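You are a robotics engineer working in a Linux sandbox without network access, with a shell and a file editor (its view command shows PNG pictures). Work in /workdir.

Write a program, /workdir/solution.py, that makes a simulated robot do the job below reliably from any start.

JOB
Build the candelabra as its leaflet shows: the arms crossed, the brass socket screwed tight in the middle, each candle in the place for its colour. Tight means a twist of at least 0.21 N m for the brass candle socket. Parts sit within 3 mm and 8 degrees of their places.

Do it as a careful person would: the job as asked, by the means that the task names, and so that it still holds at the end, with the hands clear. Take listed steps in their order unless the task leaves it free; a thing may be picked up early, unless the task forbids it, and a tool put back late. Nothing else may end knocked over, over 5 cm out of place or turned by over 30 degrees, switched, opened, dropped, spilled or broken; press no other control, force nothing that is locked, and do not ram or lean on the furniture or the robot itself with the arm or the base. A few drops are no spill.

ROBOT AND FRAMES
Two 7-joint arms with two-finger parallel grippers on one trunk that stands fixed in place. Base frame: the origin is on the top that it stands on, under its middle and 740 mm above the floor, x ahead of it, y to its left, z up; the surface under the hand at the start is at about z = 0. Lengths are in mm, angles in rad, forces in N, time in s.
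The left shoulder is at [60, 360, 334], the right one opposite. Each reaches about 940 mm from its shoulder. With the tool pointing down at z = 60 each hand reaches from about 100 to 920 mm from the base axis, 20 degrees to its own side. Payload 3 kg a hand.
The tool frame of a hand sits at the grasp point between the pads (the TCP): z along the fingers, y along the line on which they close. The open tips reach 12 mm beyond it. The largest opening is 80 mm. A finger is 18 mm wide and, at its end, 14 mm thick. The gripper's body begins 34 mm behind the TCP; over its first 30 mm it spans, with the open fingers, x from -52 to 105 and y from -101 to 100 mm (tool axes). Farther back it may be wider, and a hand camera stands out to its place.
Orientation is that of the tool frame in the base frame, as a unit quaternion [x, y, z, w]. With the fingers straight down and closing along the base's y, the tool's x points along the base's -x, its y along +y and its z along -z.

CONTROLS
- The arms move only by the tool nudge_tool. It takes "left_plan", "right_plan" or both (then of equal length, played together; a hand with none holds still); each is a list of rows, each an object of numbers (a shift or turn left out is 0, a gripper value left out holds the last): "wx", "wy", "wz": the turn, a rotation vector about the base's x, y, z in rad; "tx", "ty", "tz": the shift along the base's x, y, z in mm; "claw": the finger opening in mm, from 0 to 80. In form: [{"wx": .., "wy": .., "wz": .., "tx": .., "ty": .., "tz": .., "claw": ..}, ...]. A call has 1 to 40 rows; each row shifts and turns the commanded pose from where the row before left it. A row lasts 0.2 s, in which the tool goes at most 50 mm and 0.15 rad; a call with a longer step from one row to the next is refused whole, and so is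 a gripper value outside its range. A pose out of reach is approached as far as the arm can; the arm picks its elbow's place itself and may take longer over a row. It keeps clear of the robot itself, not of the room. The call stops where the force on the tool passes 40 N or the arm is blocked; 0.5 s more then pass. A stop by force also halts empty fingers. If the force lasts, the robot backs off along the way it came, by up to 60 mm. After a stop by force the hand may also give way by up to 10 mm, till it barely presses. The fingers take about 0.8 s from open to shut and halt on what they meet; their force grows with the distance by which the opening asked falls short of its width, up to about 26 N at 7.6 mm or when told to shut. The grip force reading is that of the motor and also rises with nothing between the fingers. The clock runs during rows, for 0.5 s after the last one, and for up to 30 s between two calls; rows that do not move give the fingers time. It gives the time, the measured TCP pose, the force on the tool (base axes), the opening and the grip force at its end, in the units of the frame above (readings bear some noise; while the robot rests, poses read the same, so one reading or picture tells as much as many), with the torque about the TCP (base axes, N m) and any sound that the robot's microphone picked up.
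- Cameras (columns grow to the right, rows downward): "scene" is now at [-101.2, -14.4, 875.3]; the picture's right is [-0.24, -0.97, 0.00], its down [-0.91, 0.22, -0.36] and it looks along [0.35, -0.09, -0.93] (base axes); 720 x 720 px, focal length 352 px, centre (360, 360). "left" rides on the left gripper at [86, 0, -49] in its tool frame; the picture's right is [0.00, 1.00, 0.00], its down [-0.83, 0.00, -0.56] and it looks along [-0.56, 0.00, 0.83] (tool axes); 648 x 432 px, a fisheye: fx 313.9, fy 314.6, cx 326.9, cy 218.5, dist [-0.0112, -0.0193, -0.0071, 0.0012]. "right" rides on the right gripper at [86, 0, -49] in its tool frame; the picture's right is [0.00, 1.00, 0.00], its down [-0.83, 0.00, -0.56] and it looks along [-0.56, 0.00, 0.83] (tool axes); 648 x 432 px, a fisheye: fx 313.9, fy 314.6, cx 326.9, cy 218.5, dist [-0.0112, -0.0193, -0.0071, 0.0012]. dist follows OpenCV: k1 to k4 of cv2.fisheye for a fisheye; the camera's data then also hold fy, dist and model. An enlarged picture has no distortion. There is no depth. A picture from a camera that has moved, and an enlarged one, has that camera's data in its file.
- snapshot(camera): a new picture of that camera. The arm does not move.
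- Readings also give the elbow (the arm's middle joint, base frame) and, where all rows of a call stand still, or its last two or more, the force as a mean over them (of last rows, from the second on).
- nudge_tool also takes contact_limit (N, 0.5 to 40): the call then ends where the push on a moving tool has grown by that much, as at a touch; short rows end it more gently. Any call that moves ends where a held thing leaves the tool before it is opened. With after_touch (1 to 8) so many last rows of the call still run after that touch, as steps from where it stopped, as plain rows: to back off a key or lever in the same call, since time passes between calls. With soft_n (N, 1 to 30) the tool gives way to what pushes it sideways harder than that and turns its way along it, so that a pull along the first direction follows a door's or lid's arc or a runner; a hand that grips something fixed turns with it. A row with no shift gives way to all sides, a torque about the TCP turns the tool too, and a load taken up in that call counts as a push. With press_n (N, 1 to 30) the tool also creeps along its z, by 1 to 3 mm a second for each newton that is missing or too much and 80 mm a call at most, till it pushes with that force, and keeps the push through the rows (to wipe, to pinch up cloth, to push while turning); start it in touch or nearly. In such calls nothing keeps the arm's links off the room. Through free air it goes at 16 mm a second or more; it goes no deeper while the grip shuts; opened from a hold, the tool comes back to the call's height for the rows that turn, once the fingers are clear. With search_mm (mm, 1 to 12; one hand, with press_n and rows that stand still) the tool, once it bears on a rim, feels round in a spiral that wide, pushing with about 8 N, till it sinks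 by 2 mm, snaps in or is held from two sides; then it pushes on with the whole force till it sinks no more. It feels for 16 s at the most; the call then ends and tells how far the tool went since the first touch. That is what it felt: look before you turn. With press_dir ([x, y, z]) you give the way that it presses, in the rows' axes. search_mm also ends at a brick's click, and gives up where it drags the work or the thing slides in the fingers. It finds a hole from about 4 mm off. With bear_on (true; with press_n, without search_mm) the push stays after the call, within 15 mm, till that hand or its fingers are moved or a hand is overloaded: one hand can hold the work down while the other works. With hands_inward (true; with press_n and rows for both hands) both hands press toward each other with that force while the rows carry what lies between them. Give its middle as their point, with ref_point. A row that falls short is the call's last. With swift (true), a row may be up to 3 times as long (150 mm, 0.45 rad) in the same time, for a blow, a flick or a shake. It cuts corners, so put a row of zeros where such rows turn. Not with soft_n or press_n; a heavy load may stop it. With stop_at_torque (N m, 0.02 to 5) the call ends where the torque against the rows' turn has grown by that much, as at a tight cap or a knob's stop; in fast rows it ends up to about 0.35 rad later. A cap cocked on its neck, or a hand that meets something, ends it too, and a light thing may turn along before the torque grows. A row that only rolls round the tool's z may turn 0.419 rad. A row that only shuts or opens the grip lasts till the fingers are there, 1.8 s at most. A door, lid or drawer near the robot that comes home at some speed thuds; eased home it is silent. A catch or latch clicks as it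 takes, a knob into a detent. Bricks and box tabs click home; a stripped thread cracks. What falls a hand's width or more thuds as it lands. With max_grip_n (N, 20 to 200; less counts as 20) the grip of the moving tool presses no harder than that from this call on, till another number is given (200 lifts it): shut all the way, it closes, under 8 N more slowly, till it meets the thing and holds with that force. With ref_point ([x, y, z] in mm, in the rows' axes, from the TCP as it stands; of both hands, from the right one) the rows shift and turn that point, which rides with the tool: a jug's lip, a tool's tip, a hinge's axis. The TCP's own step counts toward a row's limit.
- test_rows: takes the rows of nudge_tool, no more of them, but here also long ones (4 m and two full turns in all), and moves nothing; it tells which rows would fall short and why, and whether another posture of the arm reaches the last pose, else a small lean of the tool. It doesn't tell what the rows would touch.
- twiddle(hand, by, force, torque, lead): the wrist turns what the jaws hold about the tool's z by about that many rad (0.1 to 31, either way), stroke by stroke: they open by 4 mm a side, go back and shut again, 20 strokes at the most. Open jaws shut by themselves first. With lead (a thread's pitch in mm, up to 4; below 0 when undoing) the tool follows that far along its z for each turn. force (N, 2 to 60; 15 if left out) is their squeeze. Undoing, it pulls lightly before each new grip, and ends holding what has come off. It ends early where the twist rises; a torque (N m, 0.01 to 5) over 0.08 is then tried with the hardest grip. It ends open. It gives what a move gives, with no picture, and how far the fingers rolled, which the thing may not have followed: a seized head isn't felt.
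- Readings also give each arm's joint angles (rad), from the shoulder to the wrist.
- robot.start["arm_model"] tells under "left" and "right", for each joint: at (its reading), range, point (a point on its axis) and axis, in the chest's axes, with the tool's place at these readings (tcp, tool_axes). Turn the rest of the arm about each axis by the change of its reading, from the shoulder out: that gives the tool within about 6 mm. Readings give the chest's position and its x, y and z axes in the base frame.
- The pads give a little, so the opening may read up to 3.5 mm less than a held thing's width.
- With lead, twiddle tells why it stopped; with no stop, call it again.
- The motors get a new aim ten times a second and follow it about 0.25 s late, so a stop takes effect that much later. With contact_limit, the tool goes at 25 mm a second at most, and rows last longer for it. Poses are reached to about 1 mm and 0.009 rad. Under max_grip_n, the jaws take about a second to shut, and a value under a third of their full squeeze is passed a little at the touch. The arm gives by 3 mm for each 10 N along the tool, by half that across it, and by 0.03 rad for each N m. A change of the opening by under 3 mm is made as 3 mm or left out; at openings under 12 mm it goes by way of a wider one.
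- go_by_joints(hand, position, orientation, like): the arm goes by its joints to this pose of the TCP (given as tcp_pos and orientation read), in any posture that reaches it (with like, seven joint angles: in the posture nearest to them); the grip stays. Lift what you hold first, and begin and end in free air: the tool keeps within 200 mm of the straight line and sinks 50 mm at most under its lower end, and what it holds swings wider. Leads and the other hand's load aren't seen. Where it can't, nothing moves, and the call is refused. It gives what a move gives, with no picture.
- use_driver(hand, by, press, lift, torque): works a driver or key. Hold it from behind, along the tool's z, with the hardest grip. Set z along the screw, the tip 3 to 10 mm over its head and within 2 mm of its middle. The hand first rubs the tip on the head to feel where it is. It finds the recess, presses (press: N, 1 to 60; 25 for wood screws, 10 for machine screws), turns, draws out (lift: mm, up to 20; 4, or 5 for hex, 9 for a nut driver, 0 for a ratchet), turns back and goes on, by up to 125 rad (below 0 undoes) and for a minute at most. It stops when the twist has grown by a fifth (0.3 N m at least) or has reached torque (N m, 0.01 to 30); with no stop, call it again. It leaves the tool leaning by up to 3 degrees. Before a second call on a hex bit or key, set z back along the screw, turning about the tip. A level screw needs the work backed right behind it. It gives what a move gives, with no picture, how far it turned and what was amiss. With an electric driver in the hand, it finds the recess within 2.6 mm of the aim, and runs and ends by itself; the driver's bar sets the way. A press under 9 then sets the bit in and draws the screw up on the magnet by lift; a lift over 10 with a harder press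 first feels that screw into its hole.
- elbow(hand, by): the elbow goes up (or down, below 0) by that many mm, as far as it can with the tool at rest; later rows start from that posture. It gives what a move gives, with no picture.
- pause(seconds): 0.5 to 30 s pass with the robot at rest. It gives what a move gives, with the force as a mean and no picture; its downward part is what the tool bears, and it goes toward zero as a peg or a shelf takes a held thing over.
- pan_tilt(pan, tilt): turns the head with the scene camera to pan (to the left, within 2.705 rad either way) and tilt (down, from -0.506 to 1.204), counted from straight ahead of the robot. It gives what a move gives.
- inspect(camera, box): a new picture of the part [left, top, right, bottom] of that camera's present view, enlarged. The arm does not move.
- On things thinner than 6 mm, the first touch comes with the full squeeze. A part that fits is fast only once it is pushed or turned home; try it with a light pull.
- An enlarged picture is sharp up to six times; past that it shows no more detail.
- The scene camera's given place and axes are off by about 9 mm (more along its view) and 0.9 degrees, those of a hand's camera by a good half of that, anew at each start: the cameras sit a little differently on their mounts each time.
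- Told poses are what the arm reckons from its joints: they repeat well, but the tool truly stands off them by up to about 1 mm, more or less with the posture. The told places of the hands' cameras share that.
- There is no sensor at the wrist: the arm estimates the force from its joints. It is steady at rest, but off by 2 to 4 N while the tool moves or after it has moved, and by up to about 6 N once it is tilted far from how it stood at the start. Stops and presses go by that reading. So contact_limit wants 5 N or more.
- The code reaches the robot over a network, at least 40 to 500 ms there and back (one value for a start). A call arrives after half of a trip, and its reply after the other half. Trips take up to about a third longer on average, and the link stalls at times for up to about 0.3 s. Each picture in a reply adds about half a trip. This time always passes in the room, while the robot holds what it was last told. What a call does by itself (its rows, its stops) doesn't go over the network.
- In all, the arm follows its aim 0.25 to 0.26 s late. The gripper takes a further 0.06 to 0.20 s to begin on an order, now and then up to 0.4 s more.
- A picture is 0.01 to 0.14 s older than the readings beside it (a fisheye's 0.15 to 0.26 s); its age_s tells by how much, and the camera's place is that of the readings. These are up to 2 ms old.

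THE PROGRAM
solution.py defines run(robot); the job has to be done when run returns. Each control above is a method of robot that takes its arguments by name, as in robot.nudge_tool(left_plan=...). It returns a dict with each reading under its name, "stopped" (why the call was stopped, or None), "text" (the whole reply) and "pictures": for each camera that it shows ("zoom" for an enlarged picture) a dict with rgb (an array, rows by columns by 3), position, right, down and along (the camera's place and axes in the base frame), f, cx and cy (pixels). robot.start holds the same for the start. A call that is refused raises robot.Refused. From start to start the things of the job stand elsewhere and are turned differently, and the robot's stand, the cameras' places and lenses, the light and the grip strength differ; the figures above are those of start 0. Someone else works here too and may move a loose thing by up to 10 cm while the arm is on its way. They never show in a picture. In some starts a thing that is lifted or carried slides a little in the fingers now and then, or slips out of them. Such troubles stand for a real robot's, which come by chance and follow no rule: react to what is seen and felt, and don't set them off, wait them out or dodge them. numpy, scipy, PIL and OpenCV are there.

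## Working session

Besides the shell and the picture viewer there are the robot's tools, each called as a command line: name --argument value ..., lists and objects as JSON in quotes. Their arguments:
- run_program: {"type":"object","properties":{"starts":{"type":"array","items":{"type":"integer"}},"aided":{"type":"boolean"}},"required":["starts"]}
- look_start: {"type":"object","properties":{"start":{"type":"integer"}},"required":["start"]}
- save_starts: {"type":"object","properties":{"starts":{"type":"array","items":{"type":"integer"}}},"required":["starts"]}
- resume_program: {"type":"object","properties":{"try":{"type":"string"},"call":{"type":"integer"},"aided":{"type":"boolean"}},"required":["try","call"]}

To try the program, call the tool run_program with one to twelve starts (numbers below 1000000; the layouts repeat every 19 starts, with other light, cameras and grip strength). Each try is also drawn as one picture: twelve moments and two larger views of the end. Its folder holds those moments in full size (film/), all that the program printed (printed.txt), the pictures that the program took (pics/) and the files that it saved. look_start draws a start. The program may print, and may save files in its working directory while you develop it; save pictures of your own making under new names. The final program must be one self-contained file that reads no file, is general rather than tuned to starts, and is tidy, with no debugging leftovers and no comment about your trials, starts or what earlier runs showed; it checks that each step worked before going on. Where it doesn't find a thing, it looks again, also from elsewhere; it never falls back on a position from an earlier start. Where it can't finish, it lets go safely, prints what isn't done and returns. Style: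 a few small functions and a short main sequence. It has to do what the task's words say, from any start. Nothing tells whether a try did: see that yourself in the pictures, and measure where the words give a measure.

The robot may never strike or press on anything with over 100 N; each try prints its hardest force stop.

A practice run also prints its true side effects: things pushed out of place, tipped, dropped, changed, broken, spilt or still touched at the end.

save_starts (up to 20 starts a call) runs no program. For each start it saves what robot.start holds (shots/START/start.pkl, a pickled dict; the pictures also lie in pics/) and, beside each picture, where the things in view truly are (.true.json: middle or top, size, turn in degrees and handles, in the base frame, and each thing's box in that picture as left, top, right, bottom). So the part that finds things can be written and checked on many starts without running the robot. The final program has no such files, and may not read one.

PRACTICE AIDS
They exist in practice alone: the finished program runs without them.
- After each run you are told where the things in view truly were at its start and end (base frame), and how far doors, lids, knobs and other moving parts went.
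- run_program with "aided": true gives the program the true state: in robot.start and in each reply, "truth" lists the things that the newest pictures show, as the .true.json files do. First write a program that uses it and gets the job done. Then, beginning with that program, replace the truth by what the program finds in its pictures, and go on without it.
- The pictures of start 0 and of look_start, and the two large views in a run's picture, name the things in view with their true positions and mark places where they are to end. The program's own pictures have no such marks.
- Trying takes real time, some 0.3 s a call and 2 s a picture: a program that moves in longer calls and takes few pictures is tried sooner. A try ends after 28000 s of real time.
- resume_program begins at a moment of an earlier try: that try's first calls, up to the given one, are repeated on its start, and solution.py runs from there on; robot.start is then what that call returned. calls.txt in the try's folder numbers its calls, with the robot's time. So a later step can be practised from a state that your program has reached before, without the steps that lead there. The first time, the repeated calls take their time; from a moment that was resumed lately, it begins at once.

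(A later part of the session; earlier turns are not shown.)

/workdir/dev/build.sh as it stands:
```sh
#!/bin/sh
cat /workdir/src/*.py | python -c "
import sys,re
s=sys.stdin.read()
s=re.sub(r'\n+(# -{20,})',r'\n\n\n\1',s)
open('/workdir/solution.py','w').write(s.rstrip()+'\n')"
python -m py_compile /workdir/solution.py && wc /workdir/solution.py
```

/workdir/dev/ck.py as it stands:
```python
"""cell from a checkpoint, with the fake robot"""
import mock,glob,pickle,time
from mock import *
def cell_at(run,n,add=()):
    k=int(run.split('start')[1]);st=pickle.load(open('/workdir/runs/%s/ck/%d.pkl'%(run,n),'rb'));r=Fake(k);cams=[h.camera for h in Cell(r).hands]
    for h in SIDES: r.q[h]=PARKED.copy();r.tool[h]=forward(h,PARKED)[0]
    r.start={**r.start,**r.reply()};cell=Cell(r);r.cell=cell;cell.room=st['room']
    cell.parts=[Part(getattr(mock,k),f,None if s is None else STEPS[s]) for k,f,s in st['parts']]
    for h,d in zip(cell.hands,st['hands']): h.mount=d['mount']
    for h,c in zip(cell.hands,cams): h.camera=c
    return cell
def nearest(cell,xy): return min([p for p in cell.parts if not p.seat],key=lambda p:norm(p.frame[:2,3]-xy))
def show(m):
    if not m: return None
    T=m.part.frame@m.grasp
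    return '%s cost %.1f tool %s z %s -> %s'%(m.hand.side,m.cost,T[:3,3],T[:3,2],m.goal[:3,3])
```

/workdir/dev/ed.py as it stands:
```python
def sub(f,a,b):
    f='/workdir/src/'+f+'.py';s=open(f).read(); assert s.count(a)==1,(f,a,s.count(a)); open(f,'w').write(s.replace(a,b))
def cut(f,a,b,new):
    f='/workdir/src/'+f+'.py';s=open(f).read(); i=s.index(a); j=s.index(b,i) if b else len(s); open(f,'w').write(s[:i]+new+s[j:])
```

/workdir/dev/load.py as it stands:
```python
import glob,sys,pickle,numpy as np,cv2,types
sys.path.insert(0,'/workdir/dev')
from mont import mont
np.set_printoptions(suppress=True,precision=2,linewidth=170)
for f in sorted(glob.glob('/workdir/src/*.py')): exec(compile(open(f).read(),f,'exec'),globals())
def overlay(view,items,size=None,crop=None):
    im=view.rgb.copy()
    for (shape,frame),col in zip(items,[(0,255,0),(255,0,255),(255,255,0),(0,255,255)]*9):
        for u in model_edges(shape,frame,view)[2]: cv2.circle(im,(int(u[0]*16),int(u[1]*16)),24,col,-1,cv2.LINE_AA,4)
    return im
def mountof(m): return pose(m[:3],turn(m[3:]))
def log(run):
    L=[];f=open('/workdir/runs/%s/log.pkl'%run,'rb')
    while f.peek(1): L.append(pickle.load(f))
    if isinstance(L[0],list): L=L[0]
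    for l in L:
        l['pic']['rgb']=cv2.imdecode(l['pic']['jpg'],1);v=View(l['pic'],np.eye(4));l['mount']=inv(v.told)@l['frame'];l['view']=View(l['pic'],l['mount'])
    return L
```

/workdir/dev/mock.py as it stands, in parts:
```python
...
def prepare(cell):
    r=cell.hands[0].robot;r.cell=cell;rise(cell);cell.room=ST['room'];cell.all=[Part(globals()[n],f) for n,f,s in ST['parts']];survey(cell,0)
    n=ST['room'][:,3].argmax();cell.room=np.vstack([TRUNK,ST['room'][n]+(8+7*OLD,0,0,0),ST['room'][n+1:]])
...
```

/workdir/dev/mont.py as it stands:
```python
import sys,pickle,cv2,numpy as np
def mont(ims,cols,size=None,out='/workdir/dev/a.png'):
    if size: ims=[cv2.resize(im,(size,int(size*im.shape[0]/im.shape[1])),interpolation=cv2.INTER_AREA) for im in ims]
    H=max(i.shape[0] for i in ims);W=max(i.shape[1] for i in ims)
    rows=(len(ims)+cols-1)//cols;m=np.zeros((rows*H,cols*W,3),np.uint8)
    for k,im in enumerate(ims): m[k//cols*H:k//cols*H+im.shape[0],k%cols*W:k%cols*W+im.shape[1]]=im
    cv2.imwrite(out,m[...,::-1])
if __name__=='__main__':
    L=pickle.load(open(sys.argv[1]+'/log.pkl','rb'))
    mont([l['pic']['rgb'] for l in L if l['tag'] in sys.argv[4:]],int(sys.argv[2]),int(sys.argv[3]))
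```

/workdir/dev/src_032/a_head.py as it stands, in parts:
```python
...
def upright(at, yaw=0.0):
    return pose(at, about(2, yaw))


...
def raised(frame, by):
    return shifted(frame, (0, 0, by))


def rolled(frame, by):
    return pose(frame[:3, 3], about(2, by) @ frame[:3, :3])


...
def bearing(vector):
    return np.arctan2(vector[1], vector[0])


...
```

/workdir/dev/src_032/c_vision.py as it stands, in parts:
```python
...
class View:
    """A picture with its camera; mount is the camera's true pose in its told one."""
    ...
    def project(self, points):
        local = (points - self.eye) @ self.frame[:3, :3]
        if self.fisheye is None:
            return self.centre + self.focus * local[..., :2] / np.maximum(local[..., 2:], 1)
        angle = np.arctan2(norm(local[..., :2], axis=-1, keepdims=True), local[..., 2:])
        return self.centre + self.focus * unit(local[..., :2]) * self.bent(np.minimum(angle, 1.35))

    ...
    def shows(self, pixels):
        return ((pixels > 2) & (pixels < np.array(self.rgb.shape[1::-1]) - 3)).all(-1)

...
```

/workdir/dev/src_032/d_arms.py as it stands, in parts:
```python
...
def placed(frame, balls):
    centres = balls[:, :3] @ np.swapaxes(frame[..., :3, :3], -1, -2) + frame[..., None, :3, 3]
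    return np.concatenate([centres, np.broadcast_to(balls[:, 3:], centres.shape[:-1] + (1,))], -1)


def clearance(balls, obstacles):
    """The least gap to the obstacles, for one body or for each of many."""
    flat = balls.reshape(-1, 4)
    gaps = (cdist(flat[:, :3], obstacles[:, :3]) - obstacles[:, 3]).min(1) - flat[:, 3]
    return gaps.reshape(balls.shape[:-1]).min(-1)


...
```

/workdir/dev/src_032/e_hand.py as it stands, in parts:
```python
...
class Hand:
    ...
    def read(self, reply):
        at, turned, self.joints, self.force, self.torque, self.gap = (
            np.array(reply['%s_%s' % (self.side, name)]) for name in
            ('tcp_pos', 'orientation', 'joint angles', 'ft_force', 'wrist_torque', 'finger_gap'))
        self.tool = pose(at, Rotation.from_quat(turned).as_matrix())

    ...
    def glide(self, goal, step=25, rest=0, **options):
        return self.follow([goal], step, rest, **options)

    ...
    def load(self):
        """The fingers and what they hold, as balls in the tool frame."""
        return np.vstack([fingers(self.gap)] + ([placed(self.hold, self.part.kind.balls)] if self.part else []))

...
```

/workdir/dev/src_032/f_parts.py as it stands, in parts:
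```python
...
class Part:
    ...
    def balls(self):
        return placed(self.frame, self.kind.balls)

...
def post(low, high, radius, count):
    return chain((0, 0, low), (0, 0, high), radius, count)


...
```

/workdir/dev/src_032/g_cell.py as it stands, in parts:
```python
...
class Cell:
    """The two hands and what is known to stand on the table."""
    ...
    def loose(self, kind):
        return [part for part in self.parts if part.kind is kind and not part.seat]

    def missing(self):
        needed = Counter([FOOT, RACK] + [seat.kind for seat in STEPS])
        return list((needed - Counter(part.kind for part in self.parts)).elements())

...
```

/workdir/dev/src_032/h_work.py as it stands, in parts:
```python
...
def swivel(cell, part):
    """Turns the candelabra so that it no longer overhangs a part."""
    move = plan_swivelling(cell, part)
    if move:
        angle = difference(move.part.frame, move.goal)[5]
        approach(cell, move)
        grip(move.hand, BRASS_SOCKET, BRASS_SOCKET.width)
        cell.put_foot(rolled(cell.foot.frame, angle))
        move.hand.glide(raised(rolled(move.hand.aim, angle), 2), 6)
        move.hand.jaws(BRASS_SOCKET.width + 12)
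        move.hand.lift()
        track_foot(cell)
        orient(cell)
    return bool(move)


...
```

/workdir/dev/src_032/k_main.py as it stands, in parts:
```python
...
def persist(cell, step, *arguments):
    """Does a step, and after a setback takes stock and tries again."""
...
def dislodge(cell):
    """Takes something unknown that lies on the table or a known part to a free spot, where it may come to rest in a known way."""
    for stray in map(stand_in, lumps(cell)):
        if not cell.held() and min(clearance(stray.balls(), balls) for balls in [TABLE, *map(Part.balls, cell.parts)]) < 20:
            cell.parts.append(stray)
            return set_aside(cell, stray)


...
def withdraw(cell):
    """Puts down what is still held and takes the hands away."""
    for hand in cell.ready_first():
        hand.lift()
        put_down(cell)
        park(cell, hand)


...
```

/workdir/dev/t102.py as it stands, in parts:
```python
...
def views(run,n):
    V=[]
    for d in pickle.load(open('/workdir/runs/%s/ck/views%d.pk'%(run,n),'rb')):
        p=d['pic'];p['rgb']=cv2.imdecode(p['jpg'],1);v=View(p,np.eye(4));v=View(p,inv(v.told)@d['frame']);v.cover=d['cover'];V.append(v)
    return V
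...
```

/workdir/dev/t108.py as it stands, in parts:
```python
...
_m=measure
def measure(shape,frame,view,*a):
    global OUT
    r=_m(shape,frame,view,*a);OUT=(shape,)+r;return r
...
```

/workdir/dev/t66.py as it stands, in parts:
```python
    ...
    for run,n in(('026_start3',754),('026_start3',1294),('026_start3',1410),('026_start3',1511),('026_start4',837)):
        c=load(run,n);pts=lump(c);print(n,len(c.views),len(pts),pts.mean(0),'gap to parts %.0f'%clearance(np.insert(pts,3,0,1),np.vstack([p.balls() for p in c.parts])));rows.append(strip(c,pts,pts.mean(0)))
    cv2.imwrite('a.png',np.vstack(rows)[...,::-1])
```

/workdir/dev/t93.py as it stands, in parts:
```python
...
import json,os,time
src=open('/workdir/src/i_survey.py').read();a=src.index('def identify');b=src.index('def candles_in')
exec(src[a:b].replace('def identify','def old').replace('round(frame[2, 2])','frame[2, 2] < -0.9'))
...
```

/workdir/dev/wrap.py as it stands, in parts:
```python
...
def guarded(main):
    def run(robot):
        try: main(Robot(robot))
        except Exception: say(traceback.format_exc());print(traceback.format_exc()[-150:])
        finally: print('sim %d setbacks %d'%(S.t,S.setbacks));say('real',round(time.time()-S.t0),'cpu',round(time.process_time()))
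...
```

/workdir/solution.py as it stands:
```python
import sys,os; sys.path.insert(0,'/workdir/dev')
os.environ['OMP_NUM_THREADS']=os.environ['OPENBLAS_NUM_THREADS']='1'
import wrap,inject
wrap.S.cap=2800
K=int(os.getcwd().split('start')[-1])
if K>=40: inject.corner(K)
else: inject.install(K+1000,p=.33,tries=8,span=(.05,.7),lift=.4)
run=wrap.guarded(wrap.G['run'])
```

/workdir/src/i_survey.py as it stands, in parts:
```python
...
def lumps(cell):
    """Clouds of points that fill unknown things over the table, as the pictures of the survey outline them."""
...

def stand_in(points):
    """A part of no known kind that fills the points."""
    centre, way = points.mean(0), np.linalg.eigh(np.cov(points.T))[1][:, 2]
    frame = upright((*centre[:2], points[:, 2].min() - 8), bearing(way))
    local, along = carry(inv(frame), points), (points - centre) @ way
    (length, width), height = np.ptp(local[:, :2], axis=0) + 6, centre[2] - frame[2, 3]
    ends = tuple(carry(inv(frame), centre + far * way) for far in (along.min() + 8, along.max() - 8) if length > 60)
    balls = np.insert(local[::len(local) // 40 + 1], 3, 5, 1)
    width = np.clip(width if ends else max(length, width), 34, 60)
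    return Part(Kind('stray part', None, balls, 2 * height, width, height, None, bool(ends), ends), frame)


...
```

```bash
cd /workdir/dev; sed -i "s#^def measure(shape,frame,view,\*a):#import load\ndef measure(shape,frame,view,*a):#; s#^ims=\[\]#load.measure=measure;ims=[]#" t108.py
(OMP_NUM_THREADS=1 timeout 200 python t108.py 0 032_start44 032_start42 > o0.txt 2>&1) & OMP_NUM_THREADS=1 timeout 200 python t108.py 0 032_start35 031_start29 > o1.txt 2>&1; wait; cat o0.txt o1.txt
```

```text
== 032_start44
920 14 LONG_ prior 0.537 old 0.427 0.25  new 0.928 0.57  off [-0.2 -0. ] 3.1s
924 14 LONG_ prior 0.537 old 0.520 0.21  new 0.927 0.55  off [0.6 0.3] 3.0s
928 14 LONG_ prior 0.537 old 0.933 0.21  new 0.928 0.59  off [0.4 0.3] 3.1s
932 14 LONG_ prior 0.537 old 0.567 0.28  new 0.927 0.54  off [-0.  -0.3] 3.2s
933 14 SHORT prior 2.116 old 2.510 0.21  new 2.523 0.53  off [0.5 0. ] 2.4s
937 14 LONG_ prior 0.537 old 0.467 0.37  new 0.927 0.55  off [ 0.7 -0.1] 3.0s
938 14 SHORT prior 2.116 old 2.640 0.18  new 2.523 0.52  off [1.3 0.5] 2.4s
943 14 LONG_ prior 0.537 old 0.537 0.28  new 0.927 0.61  off [ 0.1 -0.5] 3.2s
944 14 SHORT prior 2.116 old 2.528 0.24  new 2.523 0.54  off [ 0.5 -0.2] 2.5s
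952 14 LONG_ prior 0.537 old 0.583 0.26  new 0.927 0.58  off [-0.3 -0.2] 3.2s
953 14 SHORT prior 2.116 old 2.230 0.26  new 2.523 0.47  off [0.  0.4] 2.4s
1029 15 LONG_ prior 0.583 old 0.665 0.27  new 0.781 0.53  off [-0.  -0.1] 3.3s
1030 15 SHORT prior 2.353 old 2.369 0.56  new 2.371 0.48  off [0.7 0. ] 3.3s
1120 16 LONG_ prior 0.665 old 0.781 0.54  new 0.781 0.52  off [ 0.2 -0.3] 3.1s
1121 16 SHORT prior 2.369 old 2.494 0.48  new 2.371 0.52  off [ 0.9 -0.2] 3.2s
== 032_start42
629 8 LONG_ prior 2.623 old 2.634 0.54  new 2.634 0.59  off [ 1.2 -0.4] 1.3s
630 8 SHORT prior -2.085 old -2.084 0.49  new -2.084 0.49  off [0.5 0.1] 0.9s
1005 18 LONG_ prior 2.633 old 2.623 0.52  new 2.633 0.62  off [ 0.8 -0.6] 3.3s
1006 18 SHORT prior -2.085 old -1.956 0.30  new -2.090 0.56  off [0.3 0.1] 6.0s
== 032_start35
752 8 LONG_ prior 2.136 old 2.141 0.55  new 2.139 0.55  off [ 0.4 -0.5] 1.3s
753 8 SHORT prior -2.577 old -2.581 0.53  new -2.581 0.52  off [ 0.1 -0.1] 0.9s
876 11 LONG_ prior 2.142 old 2.141 0.57  new 2.140 0.61  off [ 0.5 -0.3] 1.7s
877 11 SHORT prior -2.555 old -2.578 0.47  new -2.578 0.61  off [ 0.2 -0.5] 1.6s
1037 14 LONG_ prior 2.146 old 2.152 0.58  new 2.140 0.60  off [ 0.6 -0.6] 3.2s
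1038 14 SHORT prior -2.605 old -2.571 0.47  new -2.577 0.51  off [ 0.3 -0.5] 2.5s
1104 15 LONG_ prior 2.152 old 2.151 0.66  new 2.140 0.60  off [ 0.8 -0.3] 3.3s
1105 15 SHORT prior -2.587 old -2.570 0.65  new -2.577 0.52  off [ 0.7 -0.3] 3.2s
1294 16 LONG_ prior 2.151 old 2.143 0.58  new 2.140 0.65  off [ 0.6 -0.5] 3.3s
1295 16 SHORT prior -2.570 old -2.585 0.58  new -2.578 0.58  off [ 0.3 -0.4] 3.4s
1408 16 LONG_ prior 2.143 old 2.140 0.50  new 2.138 0.59  off [1.2 0.2] 3.3s
1409 16 SHORT prior -2.585 old -2.580 0.59  new -2.582 0.49  off [0.5 0.3] 3.2s
1460 17 LONG_ prior 2.140 old 2.139 0.45  new 2.138 0.61  off [ 0.8 -0.1] 3.3s
1461 17 SHORT prior -2.578 old -2.583 0.67  new -2.584 0.51  off [0.5 0.2] 4.5s
1492 17 LONG_ prior 2.139 old 2.140 0.49  new 2.138 0.61  off [0.8 0.1] 3.1s
1493 17 SHORT prior -2.583 old -2.582 0.64  new -2.584 0.50  off [0.5 0.3] 4.5s
1544 17 LONG_ prior 2.140 old 2.158 0.55  new 2.140 0.68  off [ 0.2 -0.7] 3.2s
1545 17 SHORT prior -2.582 old -2.584 0.55  new -2.581 0.55  off [-0.1 -0.5] 4.4s
1589 17 LONG_ prior 2.158 old 2.143 0.54  new 2.140 0.67  off [ 0.9 -0.4] 3.2s
1590 17 SHORT prior -2.584 old -2.584 0.63  new -2.580 0.56  off [ 0.5 -0.3] 4.5s
1682 17 LONG_ prior 2.143 old 2.124 0.46  new 2.138 0.59  off [ 0.5 -0.1] 3.2s
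1683 17 SHORT prior -2.584 old -2.581 0.60  new -2.584 0.51  off [0.1 0.2] 4.6s
1774 17 LONG_ prior 2.124 old 2.145 0.57  new 2.120 0.53  off [2.6 0.4] 3.2s
1775 17 SHORT prior -2.581 old -2.585 0.59  new -2.581 0.55  off [ 0.5 -0.5] 4.6s
1864 17 LONG_ prior 2.145 old 2.139 0.47  new 2.138 0.61  off [ 0.2 -0.2] 3.4s
1865 17 SHORT prior -2.585 old -2.581 0.61  new -2.585 0.50  off [-0.1  0.1] 4.5s
== 031_start29
1215 11 LONG_ prior -0.265 old -0.270 0.44  new -0.273 0.48  off [-0.6 -0.7] 1.6s
1216 11 SHORT prior 1.283 old 1.281 0.37  new 1.277 0.45  off [-0.3 -0.8] 1.6s
1358 14 LONG_ prior -0.273 old -0.279 0.69  new -0.272 0.51  off [-0.7 -1.1] 3.1s
1359 14 SHORT prior 1.275 old 1.280 0.48  new 1.276 0.52  off [-0.3 -1.4] 2.4s
1433 16 LONG_ prior -0.279 old -0.286 0.49  new -0.272 0.66  off [-0.8 -0.4] 3.1s
1434 16 SHORT prior 1.271 old 1.285 0.59  new 1.277 0.53  off [-0.6 -0.8] 3.1s
1527 17 LONG_ prior -0.286 old -0.282 0.54  new -0.272 0.67  off [-0.6 -0.9] 3.2s
1528 17 SHORT prior 1.282 old 1.280 0.60  new 1.276 0.45  off [-0.1 -1.8] 4.6s
1649 19 LONG_ prior -0.268 old -0.282 0.55  new -0.272 0.62  off [-0.3 -0.5] 4.7s
1650 19 SHORT prior 1.276 old 1.282 0.64  new 1.276 0.38  off [-0.2 -1.6] 6.2s
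1759 19 LONG_ prior -0.282 old -0.280 0.48  new -0.278 0.59  off [ 0.1 -0.1] 4.5s
1760 19 SHORT prior 1.282 old 1.271 0.62  new 1.276 0.42  off [-0.  -0.2] 6.2s
```

```bash
cd /workdir/dev; grep -E "^ *(90[89]|91[012]|96[0-9]|97[0-2]) " ../runs/032_start44/log.txt | cut -c1-260; grep -E "orient_arm" ../runs/032_start44/log.txt | head -6 | cut -c1-160; ./w 032_start44 640 720 200 | tail -32
```

```text
 908 1286.8| nudge l contact_limit=10 rows=5 by=[ -0.   0. -22.   0.   0.   0.] -> [269.9, -83.6, 151.6] F [0.4, -0.2, 0.7] T [-0.01, -0.06, 0.09] gap 46.4 0.0   
 909 1288.1| nudge l rows=1 by=[0 0 0 0 0 0] claw=0.0 -> [269.3, -83.6, 151.5] F [-0.4, -0.3, 0.8] T [0.06, 0.13, 0.07] gap 29.5 26.9   
 910 1292.7| nudge l rows=20 by=[ 0.    0.    2.    0.    0.   -0.79] -> [269.7, -83.0, 151.6] F [-1.3, -0.1, -6.6] T [-0.02, -0.06, 0.43] gap 29.1 26.9   
 911 1294.2| nudge l rows=1 by=[0 0 0 0 0 0] claw=42.0 -> [269.8, -83.1, 151.7] F [0.3, -0.6, -1.1] T [0.03, -0.12, 0.07] gap 42.1 0.2   
 912 1295.7| nudge l rows=4 by=[ 0.   -0.   48.44  0.    0.    0.  ] -> [269.4, -83.0, 202.1] F [-0.9, -0.9, -0.1] T [0.13, -0.24, -0.04] gap 42.1 0.0   
 960 1364.9| nudge r rows=1 by=[0 0 0 0 0 0] claw=43.5 -> [370.7, -794.5, 584.3] F [-0.5, 1.5, 0.9] T [0.06, 0.15, 0.3] gap 43.0 0.0   
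 961 1366.0| go_by r position=[370.98, -794.53, 632.98] -> [371.2, -794.3, 632.7] F [-0.4, 0.6, -1.0] T [0.06, 0.14, 0.16] gap 43.0 0.0 q [-0.98 -0.5   0.03  2.23  0.03  0.42 -0.02]  
 962 1368.8| go_by r position=[512.63, -547.23, 164.53] -> [512.7, -546.3, 163.8] F [-1.3, -2.0, 0.9] T [0.05, 0.08, 0.28] gap 43.0 0.0 q [-0.86  0.08  0.52  2.54  1.29  0.25 -0.41]  
 963 1371.2| go_by r position=[238.0, -172.91, 72.29] -> [237.5, -173.0, 72.8] F [1.9, -5.2, -1.6] T [0.31, 0.23, 0.48] gap 43.0 0.1 q [-1.06  0.67  1.35  2.88  2.48  0.06 -0.73]  
 965 1372.4|    fit locate SILVER_SOCKET pic 965 [ 238.33 -163.83    0.65] yaw 2.094 lean 0.000 moved [0.34 0.82 0.65] seen 0.84
 966 1373.8| nudge r rows=2 by=[  0.34   0.82 -27.35  -0.     0.    -0.  ] -> [238.3, -172.3, 44.6] F [0.0, -1.5, 0.9] T [0.07, 0.11, 0.23] gap 43.0 0.1   
 967 1375.5| nudge r contact_limit=10 rows=5 by=[  0.   0. -22.   0.   0.   0.] -> [238.8, -171.6, 22.9] F [-0.8, -0.4, 1.4] T [-0.04, 0.08, 0.28] gap 43.0 0.1   
 968 1376.8| nudge r rows=1 by=[0 0 0 0 0 0] claw=0.0 -> [238.6, -172.4, 22.5] F [-0.4, -0.1, 1.0] T [-0.1, 0.07, 0.34] gap 26.8 26.7   
 969 1381.6| nudge r contact_limit=15 rows=20 by=[ 69.66 -70.82   0.35   0.     0.     0.  ] -> [308.9, -241.9, 22.6] F [0.0, 0.5, -0.3] T [0.07, 0.03, 0.2] gap 26.8 26.9   
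 970 1382.7| nudge r rows=1 by=[0 0 0 0 0 0] claw=43.5 -> [308.8, -241.9, 22.5] F [-0.4, 0.4, -0.6] T [0.09, 0.03, 0.19] gap 43.8 0.1   
 971 1384.2| nudge r rows=4 by=[-0. -0. 49.  0.  0.  0.] -> [308.3, -243.1, 71.3] F [-0.2, -0.4, -0.2] T [0.32, 0.21, 0.23] gap 43.8 0.1   
 972 1385.7| go_by r position=[308.76, -243.07, 181.23] -> [308.7, -243.5, 180.7] F [-0.1, -1.7, 0.4] T [0.05, 0.11, 0.38] gap 43.8 0.1 q [-1.56  0.98  1.71  2.69  2.59 -0.54 -0.94]  
 553  746.1|    fit orient_arm LONG_ARM pic 553 [268.31 -84.66  63.73] yaw 1.258 lean 0.000 moved [-0.14 -0.12 -0.17] seen 0.56
 554  746.1|    fit orient_arm SHORT_ARM pic 554 [268.76 -84.16  98.83] yaw 2.866 lean 0.000 moved [ 0.32  0.38 -0.07] seen 0.47
 708 1024.5|    fit orient_arm LONG_ARM pic 708 [270.13 -83.29  63.9 ] yaw 1.245 lean 0.000 moved [ 0.93  1.21 -0.  ] seen 0.54
 709 1024.5|    fit orient_arm SHORT_ARM pic 709 [270.46 -82.83  98.8 ] yaw 2.841 lean 0.000 moved [ 1.27  1.66 -0.1 ] seen 0.50
 920 1303.4|    fit orient_arm LONG_ARM pic 920 [268.91 -82.16  63.91] yaw 0.427 lean 0.000 moved [-0.33  0.14  0.01] seen 0.25
 924 1309.1|    fit orient_arm LONG_ARM pic 924 [268.76 -85.22  63.94] yaw 0.520 lean 0.000 moved [-0.48 -2.93  0.04] seen 0.21
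684 r claw=42.0 -> [269.3 -83.5 155.6] F [0.0 0.5 0.2] gap 42.1 0.0 
685 r by=[0. 0. 4.57 0. 0. 2.88] -> [269.2 -83.6 156.2] F [0.5 0.4 1.2] gap 42.1 0.1 
686 r claw=0.0 -> [269.4 -83.6 156.2] F [1.5 0.5 1.2] gap 29.4 27.1 
687 r by=[0. 0. -4.] -> [269.5 -83.6 156.1] F [-1.3 -2.5 10.0] gap 29.4 27.2 
688 r stop_at_torque=0.26 by=[0. 0. -0.57 0. 0. -2.88] -> [269.4 -83.5 155.7] F [0.3 0.6 0.1] gap 29.4 26.7 STOPPED row 30: the torque grew by the amount asked; the commanded pose is now the measured 
689 r claw=42.0 -> [269.4 -83.5 155.6] F [0.0 0.6 -0.7] gap 42.4 0.0 
690 r by=[-0.15 -0.32 -0.8 -0. 0. 2.29] -> [269.5 -83.1 155.3] F [0.1 0.8 1.2] gap 42.4 0.1 
691 r claw=0.0 -> [269.4 -83.2 155.3] F [-0.1 0.8 1.4] gap 29.7 26.8 
692 r by=[0. 0. -4.] -> [269.4 -83.2 155.3] F [-1.7 -1.3 9.3] gap 29.7 26.8 
693 r by=[0. 0. 0. 0. 0. -0.05] -> [269.4 -83.1 155.2] F [-2.2 -3.0 11.8] gap 29.7 27.1 
694 r by=[0. 0. 0. 0. 0. -0.05] -> [269.4 -83.0 155.2] F [-2.2 -2.9 11.7] gap 29.7 26.6 
695 r by=[0. 0. 0. 0. 0. -0.05] -> [269.2 -82.9 155.0] F [-1.0 0.3 8.4] gap 29.5 27.0 
696 r by=[0. 0. 0. 0. 0. -0.05] -> [269.2 -82.5 154.9] F [-0.8 0.4 8.8] gap 29.5 27.0 
697 r by=[0. 0. 0. 0. 0. -0.05] -> [269.3 -82.7 154.7] F [-0.6 0.5 7.9] gap 29.2 26.9 
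698 r by=[0. 0. 0. 0. 0. -0.05] -> [269.3 -82.5 154.6] F [-1.5 1.8 8.1] gap 28.9 27.1 
699 r by=[0. 0. 0. 0. 0. -0.05] -> [269.5 -82.2 154.5] F [-1.0 1.4 7.7] gap 28.5 27.1 
700 r by=[0. 0. 0. 0. 0. -0.05] -> [269.5 -82.3 154.4] F [-0.3 0.6 8.0] gap 28.3 26.4 
701 r by=[0. 0. 0. 0. 0. -0.05] -> [269.6 -82.3 154.4] F [0.4 -0.2 7.4] gap 28.3 26.2 
702 r claw=42.0 -> [269.6 -82.3 154.3] F [0.9 -0.2 0.0] gap 42.4 0.0 
703 r by=[0. 0. 40.] -> [269.0 -83.8 191.2] F [-0.2 -0.3 -1.1] gap 42.4 0.1 
704 fit sighted BRASS_SOCKET [269.93 -82.95 122.54] yaw 1.269 lean 0.003 moved [0.73 1.55 -0.36] seen 0.74
706 go_by r [269.2 -84.5 206.9] -> [269.1 -84.7 206.9] F [0.4 -0.6 -0.4] gap 42.4 0.1 q [0.83 -0.41 0.11 2.86 0.07 0.69 -0.85] 
708 fit orient_arm LONG_ARM [270.13 -83.29 63.9] yaw 1.245 moved [0.93 1.21 -0.] seen 0.54
709 fit orient_arm SHORT_ARM [270.46 -82.83 98.8] yaw 2.841 moved [1.27 1.66 -0.1] seen 0.50
709 FILL 7 drip pan
710 go_by r [537.33 -365.02 372.94] -> [537.6 -365.5 373.1] F [0.0 -0.1 -0.8] gap 42.4 0.0 q [-0.04 -0.46 0.04 2.6 0.03 0.5 -0.42] 
711 go_by r [370.72 -794.5 584.69] -> [370.1 -795.0 584.6] F [0.4 2.1 -0.1] gap 42.4 0.1 q [-0.93 -0.5 -0.02 2.35 -0.02 0.3 0.01] 
715 TAKE left drip pan cost 1.0 at [309.28 -268.67] -> [301.24 10.23 72.9]
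716 l claw=62.0 -> [371.1 794.5 584.6] F [-0.2 0.1 -1.1] gap 62.1 0.0 
717 go_by l [625.65 374.99 463.65] -> [625.8 374.7 463.7] F [-0.1 0.3 -0.3] gap 62.1 0.0 q [-0.02 -0.25 -0.01 2.17 -0.01 0.73 0.01] 
718 go_by l [403.29 -72.6 357.48] -> [402.7 -72.7 356.9] F [-1.7 -1.0 -0.1] gap 62.1 0.0 q [0.74 0. 0.16 2. 0. 1.15 0.] 
719 go_by l [309.28 -268.67 64.0] -> [309.2 -268.9 64.1] F [-0.1 -1.2 -1.2] gap 62.1 0.0 q [1.16 0.75 0.04 1.68 -0.04 0.71 -0.35] 
```

```bash
cd /workdir/dev; ./w 032_start42 150 190 190 | head -40; grep -h "rows=20 by.*-0.79" ../runs/032_start4*/log.txt | cut -c1-200
```

```text
150 l claw=25.0 -> [371.3 794.5 584.1] F [-5.3 3.5 -0.1] gap 24.6 0.0 
151 go_by l [625.61 374.59 463.25] -> [626.2 374.5 463.7] F [-0.3 1.8 0.0] gap 24.6 0.0 q [-0.01 -0.25 -0.02 2.17 -0.01 0.73 0.01] 
152 go_by l [403.29 -72.6 357.48] -> [403.2 -73.4 358.7] F [-0.4 2.7 -1.4] gap 24.6 0.1 q [0.72 0. 0.18 1.99 -0. 1.16 0.] 
153 go_by l [544.49 -78.57 159.0] -> [544.2 -78.7 159.3] F [-1.0 2.0 -0.3] gap 24.6 0.1 q [0.7 0.52 0.03 1.8 -0.02 0.82 0.79] 
155 fit locate FOOT [545.87 -78.11 0.22] yaw 0.037 moved [1.38 0.46 0.22] seen 0.59
156 l by=[1.38 0.46 -27.78 -0. -0. -0.01] -> [545.5 -78.2 131.0] F [-0.1 0.9 0.2] gap 24.6 0.1 
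157 l cl=10 by=[0. -0. -22.] -> [545.8 -78.3 109.5] F [-0.2 0.1 1.9] gap 24.6 0.1 
158 l claw=0.0 -> [545.6 -77.8 109.5] F [-1.2 3.0 2.1] gap 9.0 23.9 
159 l by=[0. 0. 45.] -> [545.8 -77.9 154.6] F [-0.3 0.6 0.4] gap 0.0 18.5 STOPPED row 4: the held thing left the tool; the commanded pose is now the measured one 
160 l claw=21.0 -> [545.9 -78.0 154.5] F [-0.5 0.7 0.6] gap 20.9 0.1 
160 PRINT Setback: the foot slipped out of the fingers
160 RECOVER 
160 CHECKPOINT 160 recover
161 l by=[0. 0. 4.4] -> [545.7 -77.8 159.1] F [-0.5 0.7 -0.7] gap 20.9 0.0 
163 go_by l [509.61 -43.66 369.51] -> [509.6 -44.0 369.5] F [-0.8 3.2 -0.8] gap 20.9 0.0 q [0.72 0.4 0.01 1.38 -0.01 1.71 0.] 
165 fit fit_foot peg [546.12 -78.47 -0.37] yaw 0.037 lean 0.007 moved [0.25 -0.35 -0.59] seen 0.67
165 FILL 0 long bead
167 go_by l [546.12 -78.47 183.0] -> [545.9 -78.2 183.2] F [-1.9 1.7 1.0] gap 20.9 0.0 q [0.7 0.48 0.03 1.79 -0.02 0.86 0.81] 
169 fit orient_stem peg [546.28 -79.36 -0.14] yaw 0.024 moved [0.16 -0.89 -0.14] seen 0.79
169 CHECKPOINT 169 surveyed
169 rehearse [546.28 -79.36 0.] yaw 0.054 inf
169 rehearse [546.28 -79.36 0.] yaw 1.624 inf
169 SET_ASIDE foot [546.28 -79.36 0.] yaw 0.054
169 rehearse [470. 400. 0.] 2.41
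173 TAKE left foot cost 0.5 at [546.28 -79.36] -> [470. 400. 0.]
174 l claw=25.0 -> [545.9 -78.4 183.2] F [-2.0 1.7 1.0] gap 25.1 0.0 
175 go_by l [546.28 -79.36 159.0] -> [546.2 -78.9 159.5] F [-1.5 1.8 0.0] gap 25.1 0.0 q [0.7 0.52 0.04 1.79 -0.02 0.83 -0.77] 
177 fit locate FOOT [545.85 -79.34 0.15] yaw 0.063 moved [-0.43 0.01 0.15] seen 0.50
178 l by=[-0.43 0.01 -27.85 0. -0. 0.01] -> [546.3 -79.2 130.9] F [-1.8 1.4 -0.7] gap 25.1 0.0 
179 l cl=10 by=[0. 0. -22.] -> [546.0 -79.2 108.9] F [0.4 1.8 1.5] gap 25.1 0.1 
180 l claw=0.0 -> [545.5 -79.3 109.0] F [-2.8 2.4 1.4] gap 9.2 24.6 
181 l by=[0. 0. 45.] -> [545.3 -79.2 153.5] F [-0.6 1.7 -11.6] gap 9.0 24.3 
182 go_by l [403.29 -72.6 357.48] -> [402.5 -72.5 357.2] F [-1.1 2.2 -12.2] gap 9.0 24.2 q [0.83 0. 0.07 2. 0. 1.15 -0.] 
183 go_by l [470.0 400.0 159.0] -> [470.0 399.9 158.9] F [-1.2 2.8 -10.6] gap 9.0 23.7 q [0.06 -0.08 -0.16 2.68 -0.03 0.54 -0.6] 
184 l by=[0. 0. -38.] -> [469.7 399.5 120.8] F [-0.1 2.2 -9.9] gap 9.0 24.1 
185 l cl=8 by=[0. 0. -13.] -> [470.0 399.3 109.2] F [-0.3 0.0 -7.1] gap 9.0 23.8 
186 l claw=21.0 -> [470.2 399.4 108.2] F [-0.3 1.4 1.1] gap 20.9 0.0 
187 l by=[0. 0. 51.] -> [470.4 399.0 159.5] F [-0.3 0.9 -1.6] gap 20.9 0.0 
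189 go_by l [470.0 400.0 183.0] -> [470.4 399.5 182.7] F [-1.3 0.6 0.9] gap 20.9 0.1 q [0.05 -0.14 -0.15 2.68 -0.04 0.6 0.83] 
 910 1292.7| nudge l rows=20 by=[ 0.    0.    2.    0.    0.   -0.79] -> [269.7, -83.0, 151.6] F [-1.3, -0.1, -6.6] T [-0.02, -0.06, 0.43] gap 29.1 26.9   
```

```bash
cd /workdir/dev; sed -n 127,135p wrap.py | cut -c1-300; ls ../runs/03[12]_*/ck/views*
```

```text
def _lump(cell,f=G['lumps']):
    pts=f(cell);say('LUMP',[(len(p),*p.mean(0).astype(int).tolist()) for p in pts[:4]]);checkpoint(cell,'lump')
    pickle.dump([dict(pic={**{a:b for a,b in v.picture.items() if a!='rgb'},'jpg':cv2.imencode('.png',v.rgb)[1]},frame=v.frame,cover=v.cover) for v in cell.views],open('ck/views%d.pk'%S.n,'wb'));return pts
G['lumps']=_lump
../runs/031_start29/ck/views1734.pk
../runs/031_start29/ck/views484.pk
../runs/031_start44/ck/views1043.pk
../runs/031_start44/ck/views1163.pk
../runs/031_start44/ck/views1388.pk
../runs/031_start44/ck/views1611.pk
../runs/031_start44/ck/views1830.pk
../runs/031_start44/ck/views358.pk
../runs/032_start35/ck/views1383.pk
../runs/032_start35/ck/views1674.pk
../runs/032_start35/ck/views1766.pk
../runs/032_start35/ck/views1856.pk
../runs/032_start35/ck/views1949.pk
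../runs/032_start44/ck/views395.pk
```

```bash
cd /workdir/dev; python - <<'E'
from ed import *
sub('h_work','''    """Turns the candelabra so that it no longer overhangs a part."""''','''    """Takes most of the candelabra's weight and turns it so that it no longer overhangs a part."""''')
sub('h_work','''        move.hand.glide(raised(rolled(move.hand.aim, angle), 2), 6)
''','''        move.hand.glide(raised(move.hand.aim, 4))
        move.hand.glide(rolled(move.hand.aim, angle), 6)
''')
E
cat > t109.py <<'E'
from load import *
for f in sorted(glob.glob('/workdir/runs/03[12]_*/ck/views*')):
    st=pickle.load(open(f.replace('views','')+'l','rb'));cell=Cell.__new__(Cell);cell.room=st['room'];cell.parts=[Part(globals()[k],T,None if s is None else STEPS[s]) for k,T,s in st['parts']];cell.views=[]
    for d in pickle.load(open(f,'rb')):
        d['pic']['rgb']=cv2.imdecode(d['pic']['jpg'],1);v=View(d['pic'],np.eye(4));v=View(d['pic'],inv(v.told)@d['frame']);v.cover=d['cover'];cell.views.append(v)
    print(f[14:],len(cell.views),[k.name for k in cell.missing()])
    for p in lumps(cell):
        s=stand_in(p);print('   ',len(p),p.mean(0).round(),'z',p[:,2].min(),p[:,2].max(),'table %.0f'%clearance(s.balls(),TABLE),'parts %.0f'%min(clearance(s.balls(),b) for b in map(Part.balls,cell.parts)),s.kind.width,len(s.kind.ends))
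    if '1674' in f: mont([cv2.resize(v.rgb[max(int(u[1])-60,0):int(u[1])+60,max(int(u[0])-60,0):int(u[0])+60],(360,360),interpolation=cv2.INTER_CUBIC) for v in cell.views for u in [v.project(np.array([434,246,70.]))] if v.shows(u)][:8],4)
E
OMP_NUM_THREADS=1 timeout 200 python t109.py
```

```text
031_start29/ck/views1734.pk 16 ['orange candle']
    721 [464. -38.  20.] z 6 76 table 1 parts 3 37.308179477071235 2
    65 [  76. -742.   45.] z 31 71 table 26 parts 515 42.81115014122258 0
031_start29/ck/views484.pk 16 ['silver socket']
    85 [ 298. -193.   21.] z 6 41 table 1 parts -0 58.29352499098627 0
031_start44/ck/views1043.pk 16 ['silver socket']
    298 [443.  32.  39.] z 6 101 table 1 parts -0 60.0 0
    144 [-36. 140.  69.] z 56 86 table 51 parts 268 34.0 2
    91 [  79. -742.   46.] z 31 71 table 26 parts 535 42.77763731661696 0
    23 [456. 177.  73.] z 46 101 table 41 parts 0 34.0 0
031_start44/ck/views1163.pk 16 ['silver socket']
    803 [420.  55.  25.] z 6 96 table 1 parts -2 60.0 2
    569 [481. -71.  47.] z 6 96 table 1 parts 89 34.13990025250769 0
    41 [454. 224.  74.] z 41 101 table 36 parts 1 37.987582088038494 0
    32 [453. 176.  76.] z 46 101 table 41 parts -0 34.0 0
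031_start44/ck/views1388.pk 16 ['silver socket']
    96 [ -36. -139.   71.] z 56 91 table 51 parts 215 34.0 2
031_start44/ck/views1611.pk 16 ['silver socket']
    87 [ -36. -138.   71.] z 56 91 table 51 parts 214 50.45535677603195 0
031_start44/ck/views1830.pk 16 ['silver socket']
    78 [ -36. -138.   71.] z 56 91 table 51 parts 213 53.71391545279913 0
031_start44/ck/views358.pk 16 ['long bead']
    239 [487. 245.  27.] z 6 56 table 1 parts -1 34.42643274283256 0
    121 [  80. -739.   49.] z 31 81 table 26 parts 239 50.58002582843858 0
032_start35/ck/views1383.pk 16 ['cream candle']
    116 [-36. 137.  67.] z 56 91 table 51 parts 178 34.0 2
    95 [440. 194.  99.] z 61 121 table 56 parts 14 38.9082730669511 0
032_start35/ck/views1674.pk 16 ['cream candle']
    109 [-37. 136.  66.] z 56 91 table 51 parts 177 34.0 2
    78 [434. 245. 104.] z 86 116 table 81 parts 29 40.77777866050684 0
032_start35/ck/views1766.pk 16 ['cream candle']
    104 [ -37. -136.   68.] z 56 91 table 51 parts 197 34.0 2
    69 [437. 244. 103.] z 71 126 table 66 parts 31 35.110353152239725 0
032_start35/ck/views1856.pk 16 ['cream candle']
032_start35/ck/views1949.pk 16 ['cream candle']
    75 [434. 245. 105.] z 81 121 table 76 parts 28 34.25991608627379 0
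032_start44/ck/views395.pk 16 ['long bead']
    227 [487. 244.  28.] z 6 56 table 1 parts -1 34.28228291467002 0
    102 [ -36. -139.   71.] z 56 91 table 51 parts 247 34.0 2
```

View /workdir/dev/a.png

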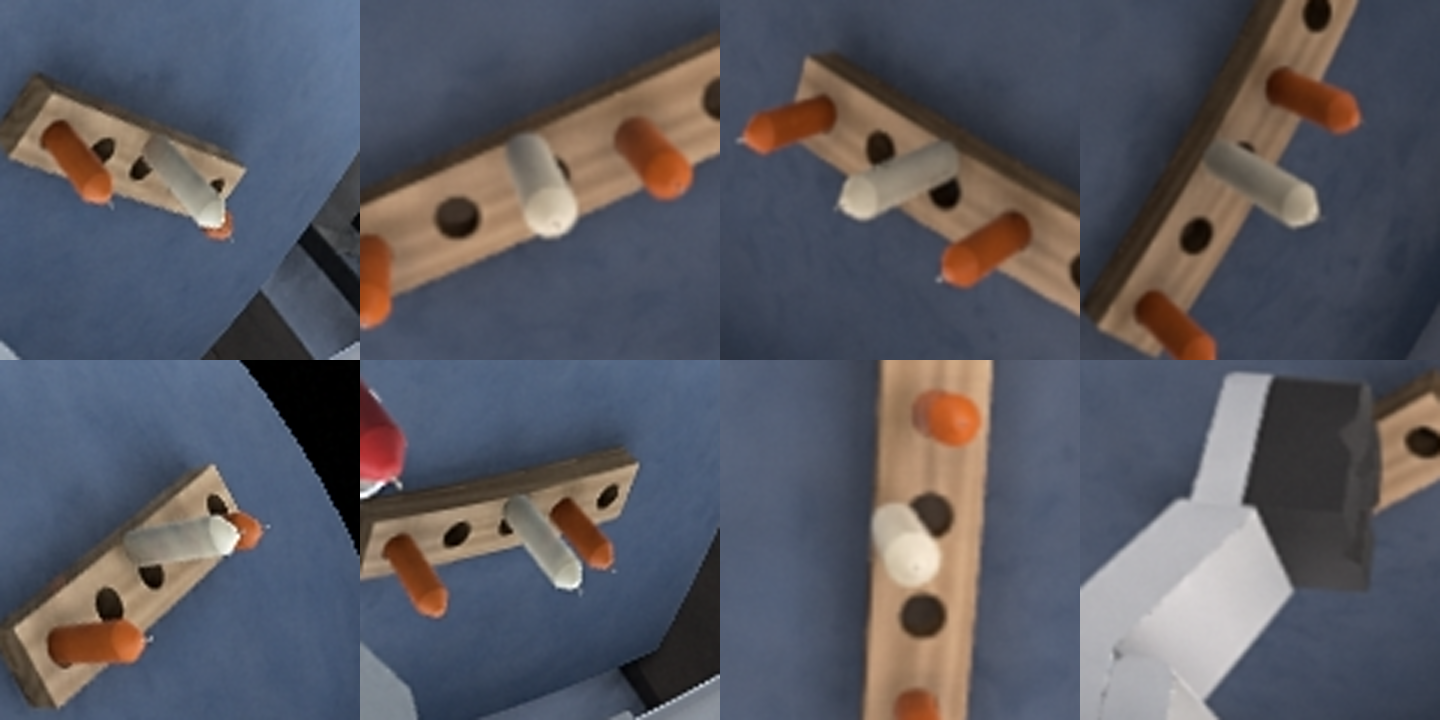

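```bash
cd /workdir/dev; python - <<'E'
from ed import *
sub('i_survey','''def stand_in(points):
    """A part of no known kind that fills the points."""
    centre, way = points.mean(0), np.linalg.eigh(np.cov(points.T))[1][:, 2]
    frame = upright((*centre[:2], points[:, 2].min() - 8), bearing(way))
''','''def stand_in(cell, points):
    """A part of no known kind that fills the points. Over the rack, which masks its lower end, it reaches down to the rack."""
    centre, way = points.mean(0), np.linalg.eigh(np.cov(points.T))[1][:, 2]
    beneath = [RACK.height for rack in cell.loose(RACK) if cdist([centre[:2]], rack.balls()[:, :2]).min() < 16]
    frame = upright((*centre[:2], min([points[:, 2].min() - 8, *beneath])), bearing(way))
''')
sub('i_survey','''    balls = np.insert(local[::len(local) // 40 + 1], 3, 5, 1)
''','''    balls = np.vstack([np.insert(local[::len(local) // 40 + 1], 3, 5, 1), post(8, height, 5, 6)])
''')
sub('k_main','''    for stray in map(stand_in, lumps(cell)):
''','''    for stray in [stand_in(cell, points) for points in lumps(cell)]:
''')
E
cat > t110.py <<'E'
from ck import *
import cv2
for run,n in (('032_start35',1383),('032_start35',1674),('032_start35',1766),('032_start35',1949),('031_start29',1734),('031_start29',484),('032_start44',395)):
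    cell=cell_at(run,n);cell.all=list(cell.parts)
    for d in pickle.load(open('/workdir/runs/%s/ck/views%d.pk'%(run,n),'rb')):
        d['pic']['rgb']=cv2.imdecode(d['pic']['jpg'],1);v=View(d['pic'],np.eye(4));v=View(d['pic'],inv(v.told)@d['frame']);v.cover=d['cover'];cell.views.append(v)
    def take(cell,move,f=mock.take):
        print('   take',show(move),move.part.frame[:3,3],move.part.kind.grip);f(cell,move);print('   lowest',placed(move.hand.tool,move.hand.load())[:,2].min())
    t0=mock.take;mock.take=take
    print(run,n)
    try: print('  ',dislodge(cell),cell.hands[0].robot.hits[:3])
    except Setback as e: print(e)
    mock.take=t0
E
OMP_NUM_THREADS=1 timeout 280 python -u t110.py
```

```text
032_start35 1383
   take right cost 0.8 tool [440.34 194.25 102.26] z [ 0.  0. -1.] -> [570.  80.   0.] [440.34 194.25  26.  ] 73.26315789473684
   lowest 79.00000000000001
  aside stray part [440. 194.] -> [570.  80.]  
   True []
032_start35 1674
   take right cost 0.7 tool [433.74 244.77 107.08] z [ 0.  0. -1.] -> [310. 200.   0.] [433.74 244.77  26.  ] 78.07692307692308
   lowest 79.0
  aside stray part [434. 245.] -> [310. 200.]  
   True []
032_start35 1766
   take right cost 0.7 tool [437.1  244.14 106.39] z [ 0.  0. -1.] -> [310. 200.   0.] [437.1  244.14  26.  ] 77.3913043478261
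   lowest 79.0
  aside stray part [437. 244.] -> [310. 200.]  
   True []
032_start35 1949
   take right cost 0.7 tool [433.97 245.15 107.8 ] z [ 0.  0. -1.] -> [310. 200.   0.] [433.97 245.15  26.  ] 78.8
   lowest 79.0
  aside stray part [434. 245.] -> [310. 200.]  
   True []
031_start29 1734
   take left cost 0.8 tool [463.88 -38.27  23.31] z [ 0.  0. -1.] -> [550. -80.   0.] [463.88 -38.27  -2.  ] 22.31345353675451
   lowest 50.99999999999999
  aside stray part [464. -38.] -> [550. -80.]  
   True []
031_start29 484
   take left cost 3.5 tool [ 298.3  -193.56   23.73] z [-0.12  0.21 -0.97] -> [550. -80.   0.] [ 297.93 -192.92   -2.  ] 22.823529411764707
   lowest 50.99999999999999
  aside stray part [ 298. -193.] -> [550. -80.]  
   True []
032_start44 395
  drag stray part [487. 244.] -> [487. 384.] 3.9
  aside stray part [487. 244.] -> [487. 384.]  
   True []
```

```bash
cd /workdir/dev; python - <<'E'
from ed import *
cut('k_main','def run(robot):',None,'''def build(cell, seat):
    """Does one step of the leaflet."""
    persist(cell, fill, seat)
    if seat.thread:
        persist(cell, screw, seat)
        persist(cell, orient)


def run(robot):
    cell, open_steps = Cell(robot), list(STEPS)
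    try:
        prepare(cell)
        for seat in STEPS:
            build(cell, seat)
            open_steps.remove(seat)
    except cell.troubles as setback:
        print('Not done (%s):' % setback, ', '.join(seat.kind.name for seat in open_steps))
    try:
        withdraw(cell)
    except cell.troubles as setback:
        print('The hands are not parked:', setback)
''')
E
grep -n "\bbuild\b" ../src/*.py wrap.py mock.py | head; ./build.sh; python - <<'E'
import ast,re,builtins,collections
s=open('/workdir/solution.py').read();t=ast.parse(s)
names=collections.Counter(n.id for n in ast.walk(t) if isinstance(n,ast.Name) and isinstance(n.ctx,ast.Load))
attrs=collections.Counter(n.attr for n in ast.walk(t) if isinstance(n,ast.Attribute) and isinstance(n.ctx,ast.Load))
defs=[]
for n in t.body:
    if isinstance(n,(ast.Import,ast.ImportFrom)): defs+=[a.asname or a.name for a in n.names]
    elif isinstance(n,(ast.FunctionDef,ast.ClassDef)): defs.append(n.name)
    elif isinstance(n,ast.Assign): defs+=[x.id for x in ast.walk(n) if isinstance(x,ast.Name) and isinstance(x.ctx,ast.Store)]
print('unused',[d for d in defs if not names[d]]);print('dupes',[d for d,c in collections.Counter(defs).items() if c>1])
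print('unused methods',[m.name for c in t.body if isinstance(c,ast.ClassDef) for m in c.body if isinstance(m,ast.FunctionDef) and not attrs[m.name] and m.name[:2]!='__'])
print('unused attrs',{n.attr for n in ast.walk(t) if isinstance(n,ast.Attribute) and isinstance(n.ctx,ast.Store)}-set(attrs))
stored={n.id for n in ast.walk(t) if isinstance(n,ast.Name) and isinstance(n.ctx,ast.Store)}|{a.arg for a in ast.walk(t) if isinstance(a,ast.arg)}|{n.name for n in ast.walk(t) if isinstance(n,(ast.FunctionDef,ast.ExceptHandler))}
print('undefined',[n for n in names if n not in stored and n not in defs and not hasattr(builtins,n)])
for f in ast.walk(t):
    if isinstance(f,ast.FunctionDef):
        L={n.id for n in ast.walk(f) if isinstance(n,ast.Name) and isinstance(n.ctx,ast.Load)}
        S={n.id for n in ast.walk(f) if isinstance(n,ast.Name) and isinstance(n.ctx,ast.Store)}|{a.arg for a in f.args.args}
        if S-L-{'_','self'}: print('  unused local',f.name,S-L-{'_','self'})
print('longest',max(map(len,s.split('\n'))),'max func',max((f.end_lineno-f.lineno+1,f.name) for f in ast.walk(t) if isinstance(f,ast.FunctionDef)))
print(re.findall(r'.*(?:open\(|truth|pickle|sleep|trial|debug).*',s))
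E
OMP_NUM_THREADS=1 timeout 250 python mock.py 024_start122 2>&1 | tail -3
```

```text
../src/k_main.py:140:def build(cell, seat):
../src/k_main.py:153:            build(cell, seat)
 2010 11925 92953 /workdir/solution.py
unused ['run']
dupes ['y']
unused methods []
unused attrs {'force'}
undefined []
  unused local edges {'eye'}
  unused local edges {'eye'}
longest 155 max func (23, 'measure_peg')
['    trial = copy(cell)', '    trial.parts = [part for part in cell.parts if part.kind in (RACK, *CANDLES)]', '    if clearance(finished(foot), trial.things()) < 12:', '    trial.parts.append(Part(FOOT, foot))', '    cost = 7 * any(hemmed_in(trial, part, cell.hands) for kind in CANDLES for part in trial.loose(kind))', '            cost = max(cost, min(seat_cost(trial, hand, seat) for hand in cell.hands))', '        trial.parts.append(Part(seat.kind, trial.place(seat), seat))', '    trial = copy(cell)', '    trial.parts = [other for other in cell.parts if other is not part]', '    costs = [pick_cost(trial, Part(part.kind, goal), TILTS[::2], cell.hands) for goal in goals]']
   l0.4 l0.5 l0.5 l0.6 r2.8 l1.5 l0.6 l3.1 l3.7 r5.4 r5.2 r1.8 l2.3 l1.6 l0.5 r1.8 r0.6 r0.9 r0.9 l6.0
   sim 1159 s, calls 436, oracle 115, cpu 41 s
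      hits
```

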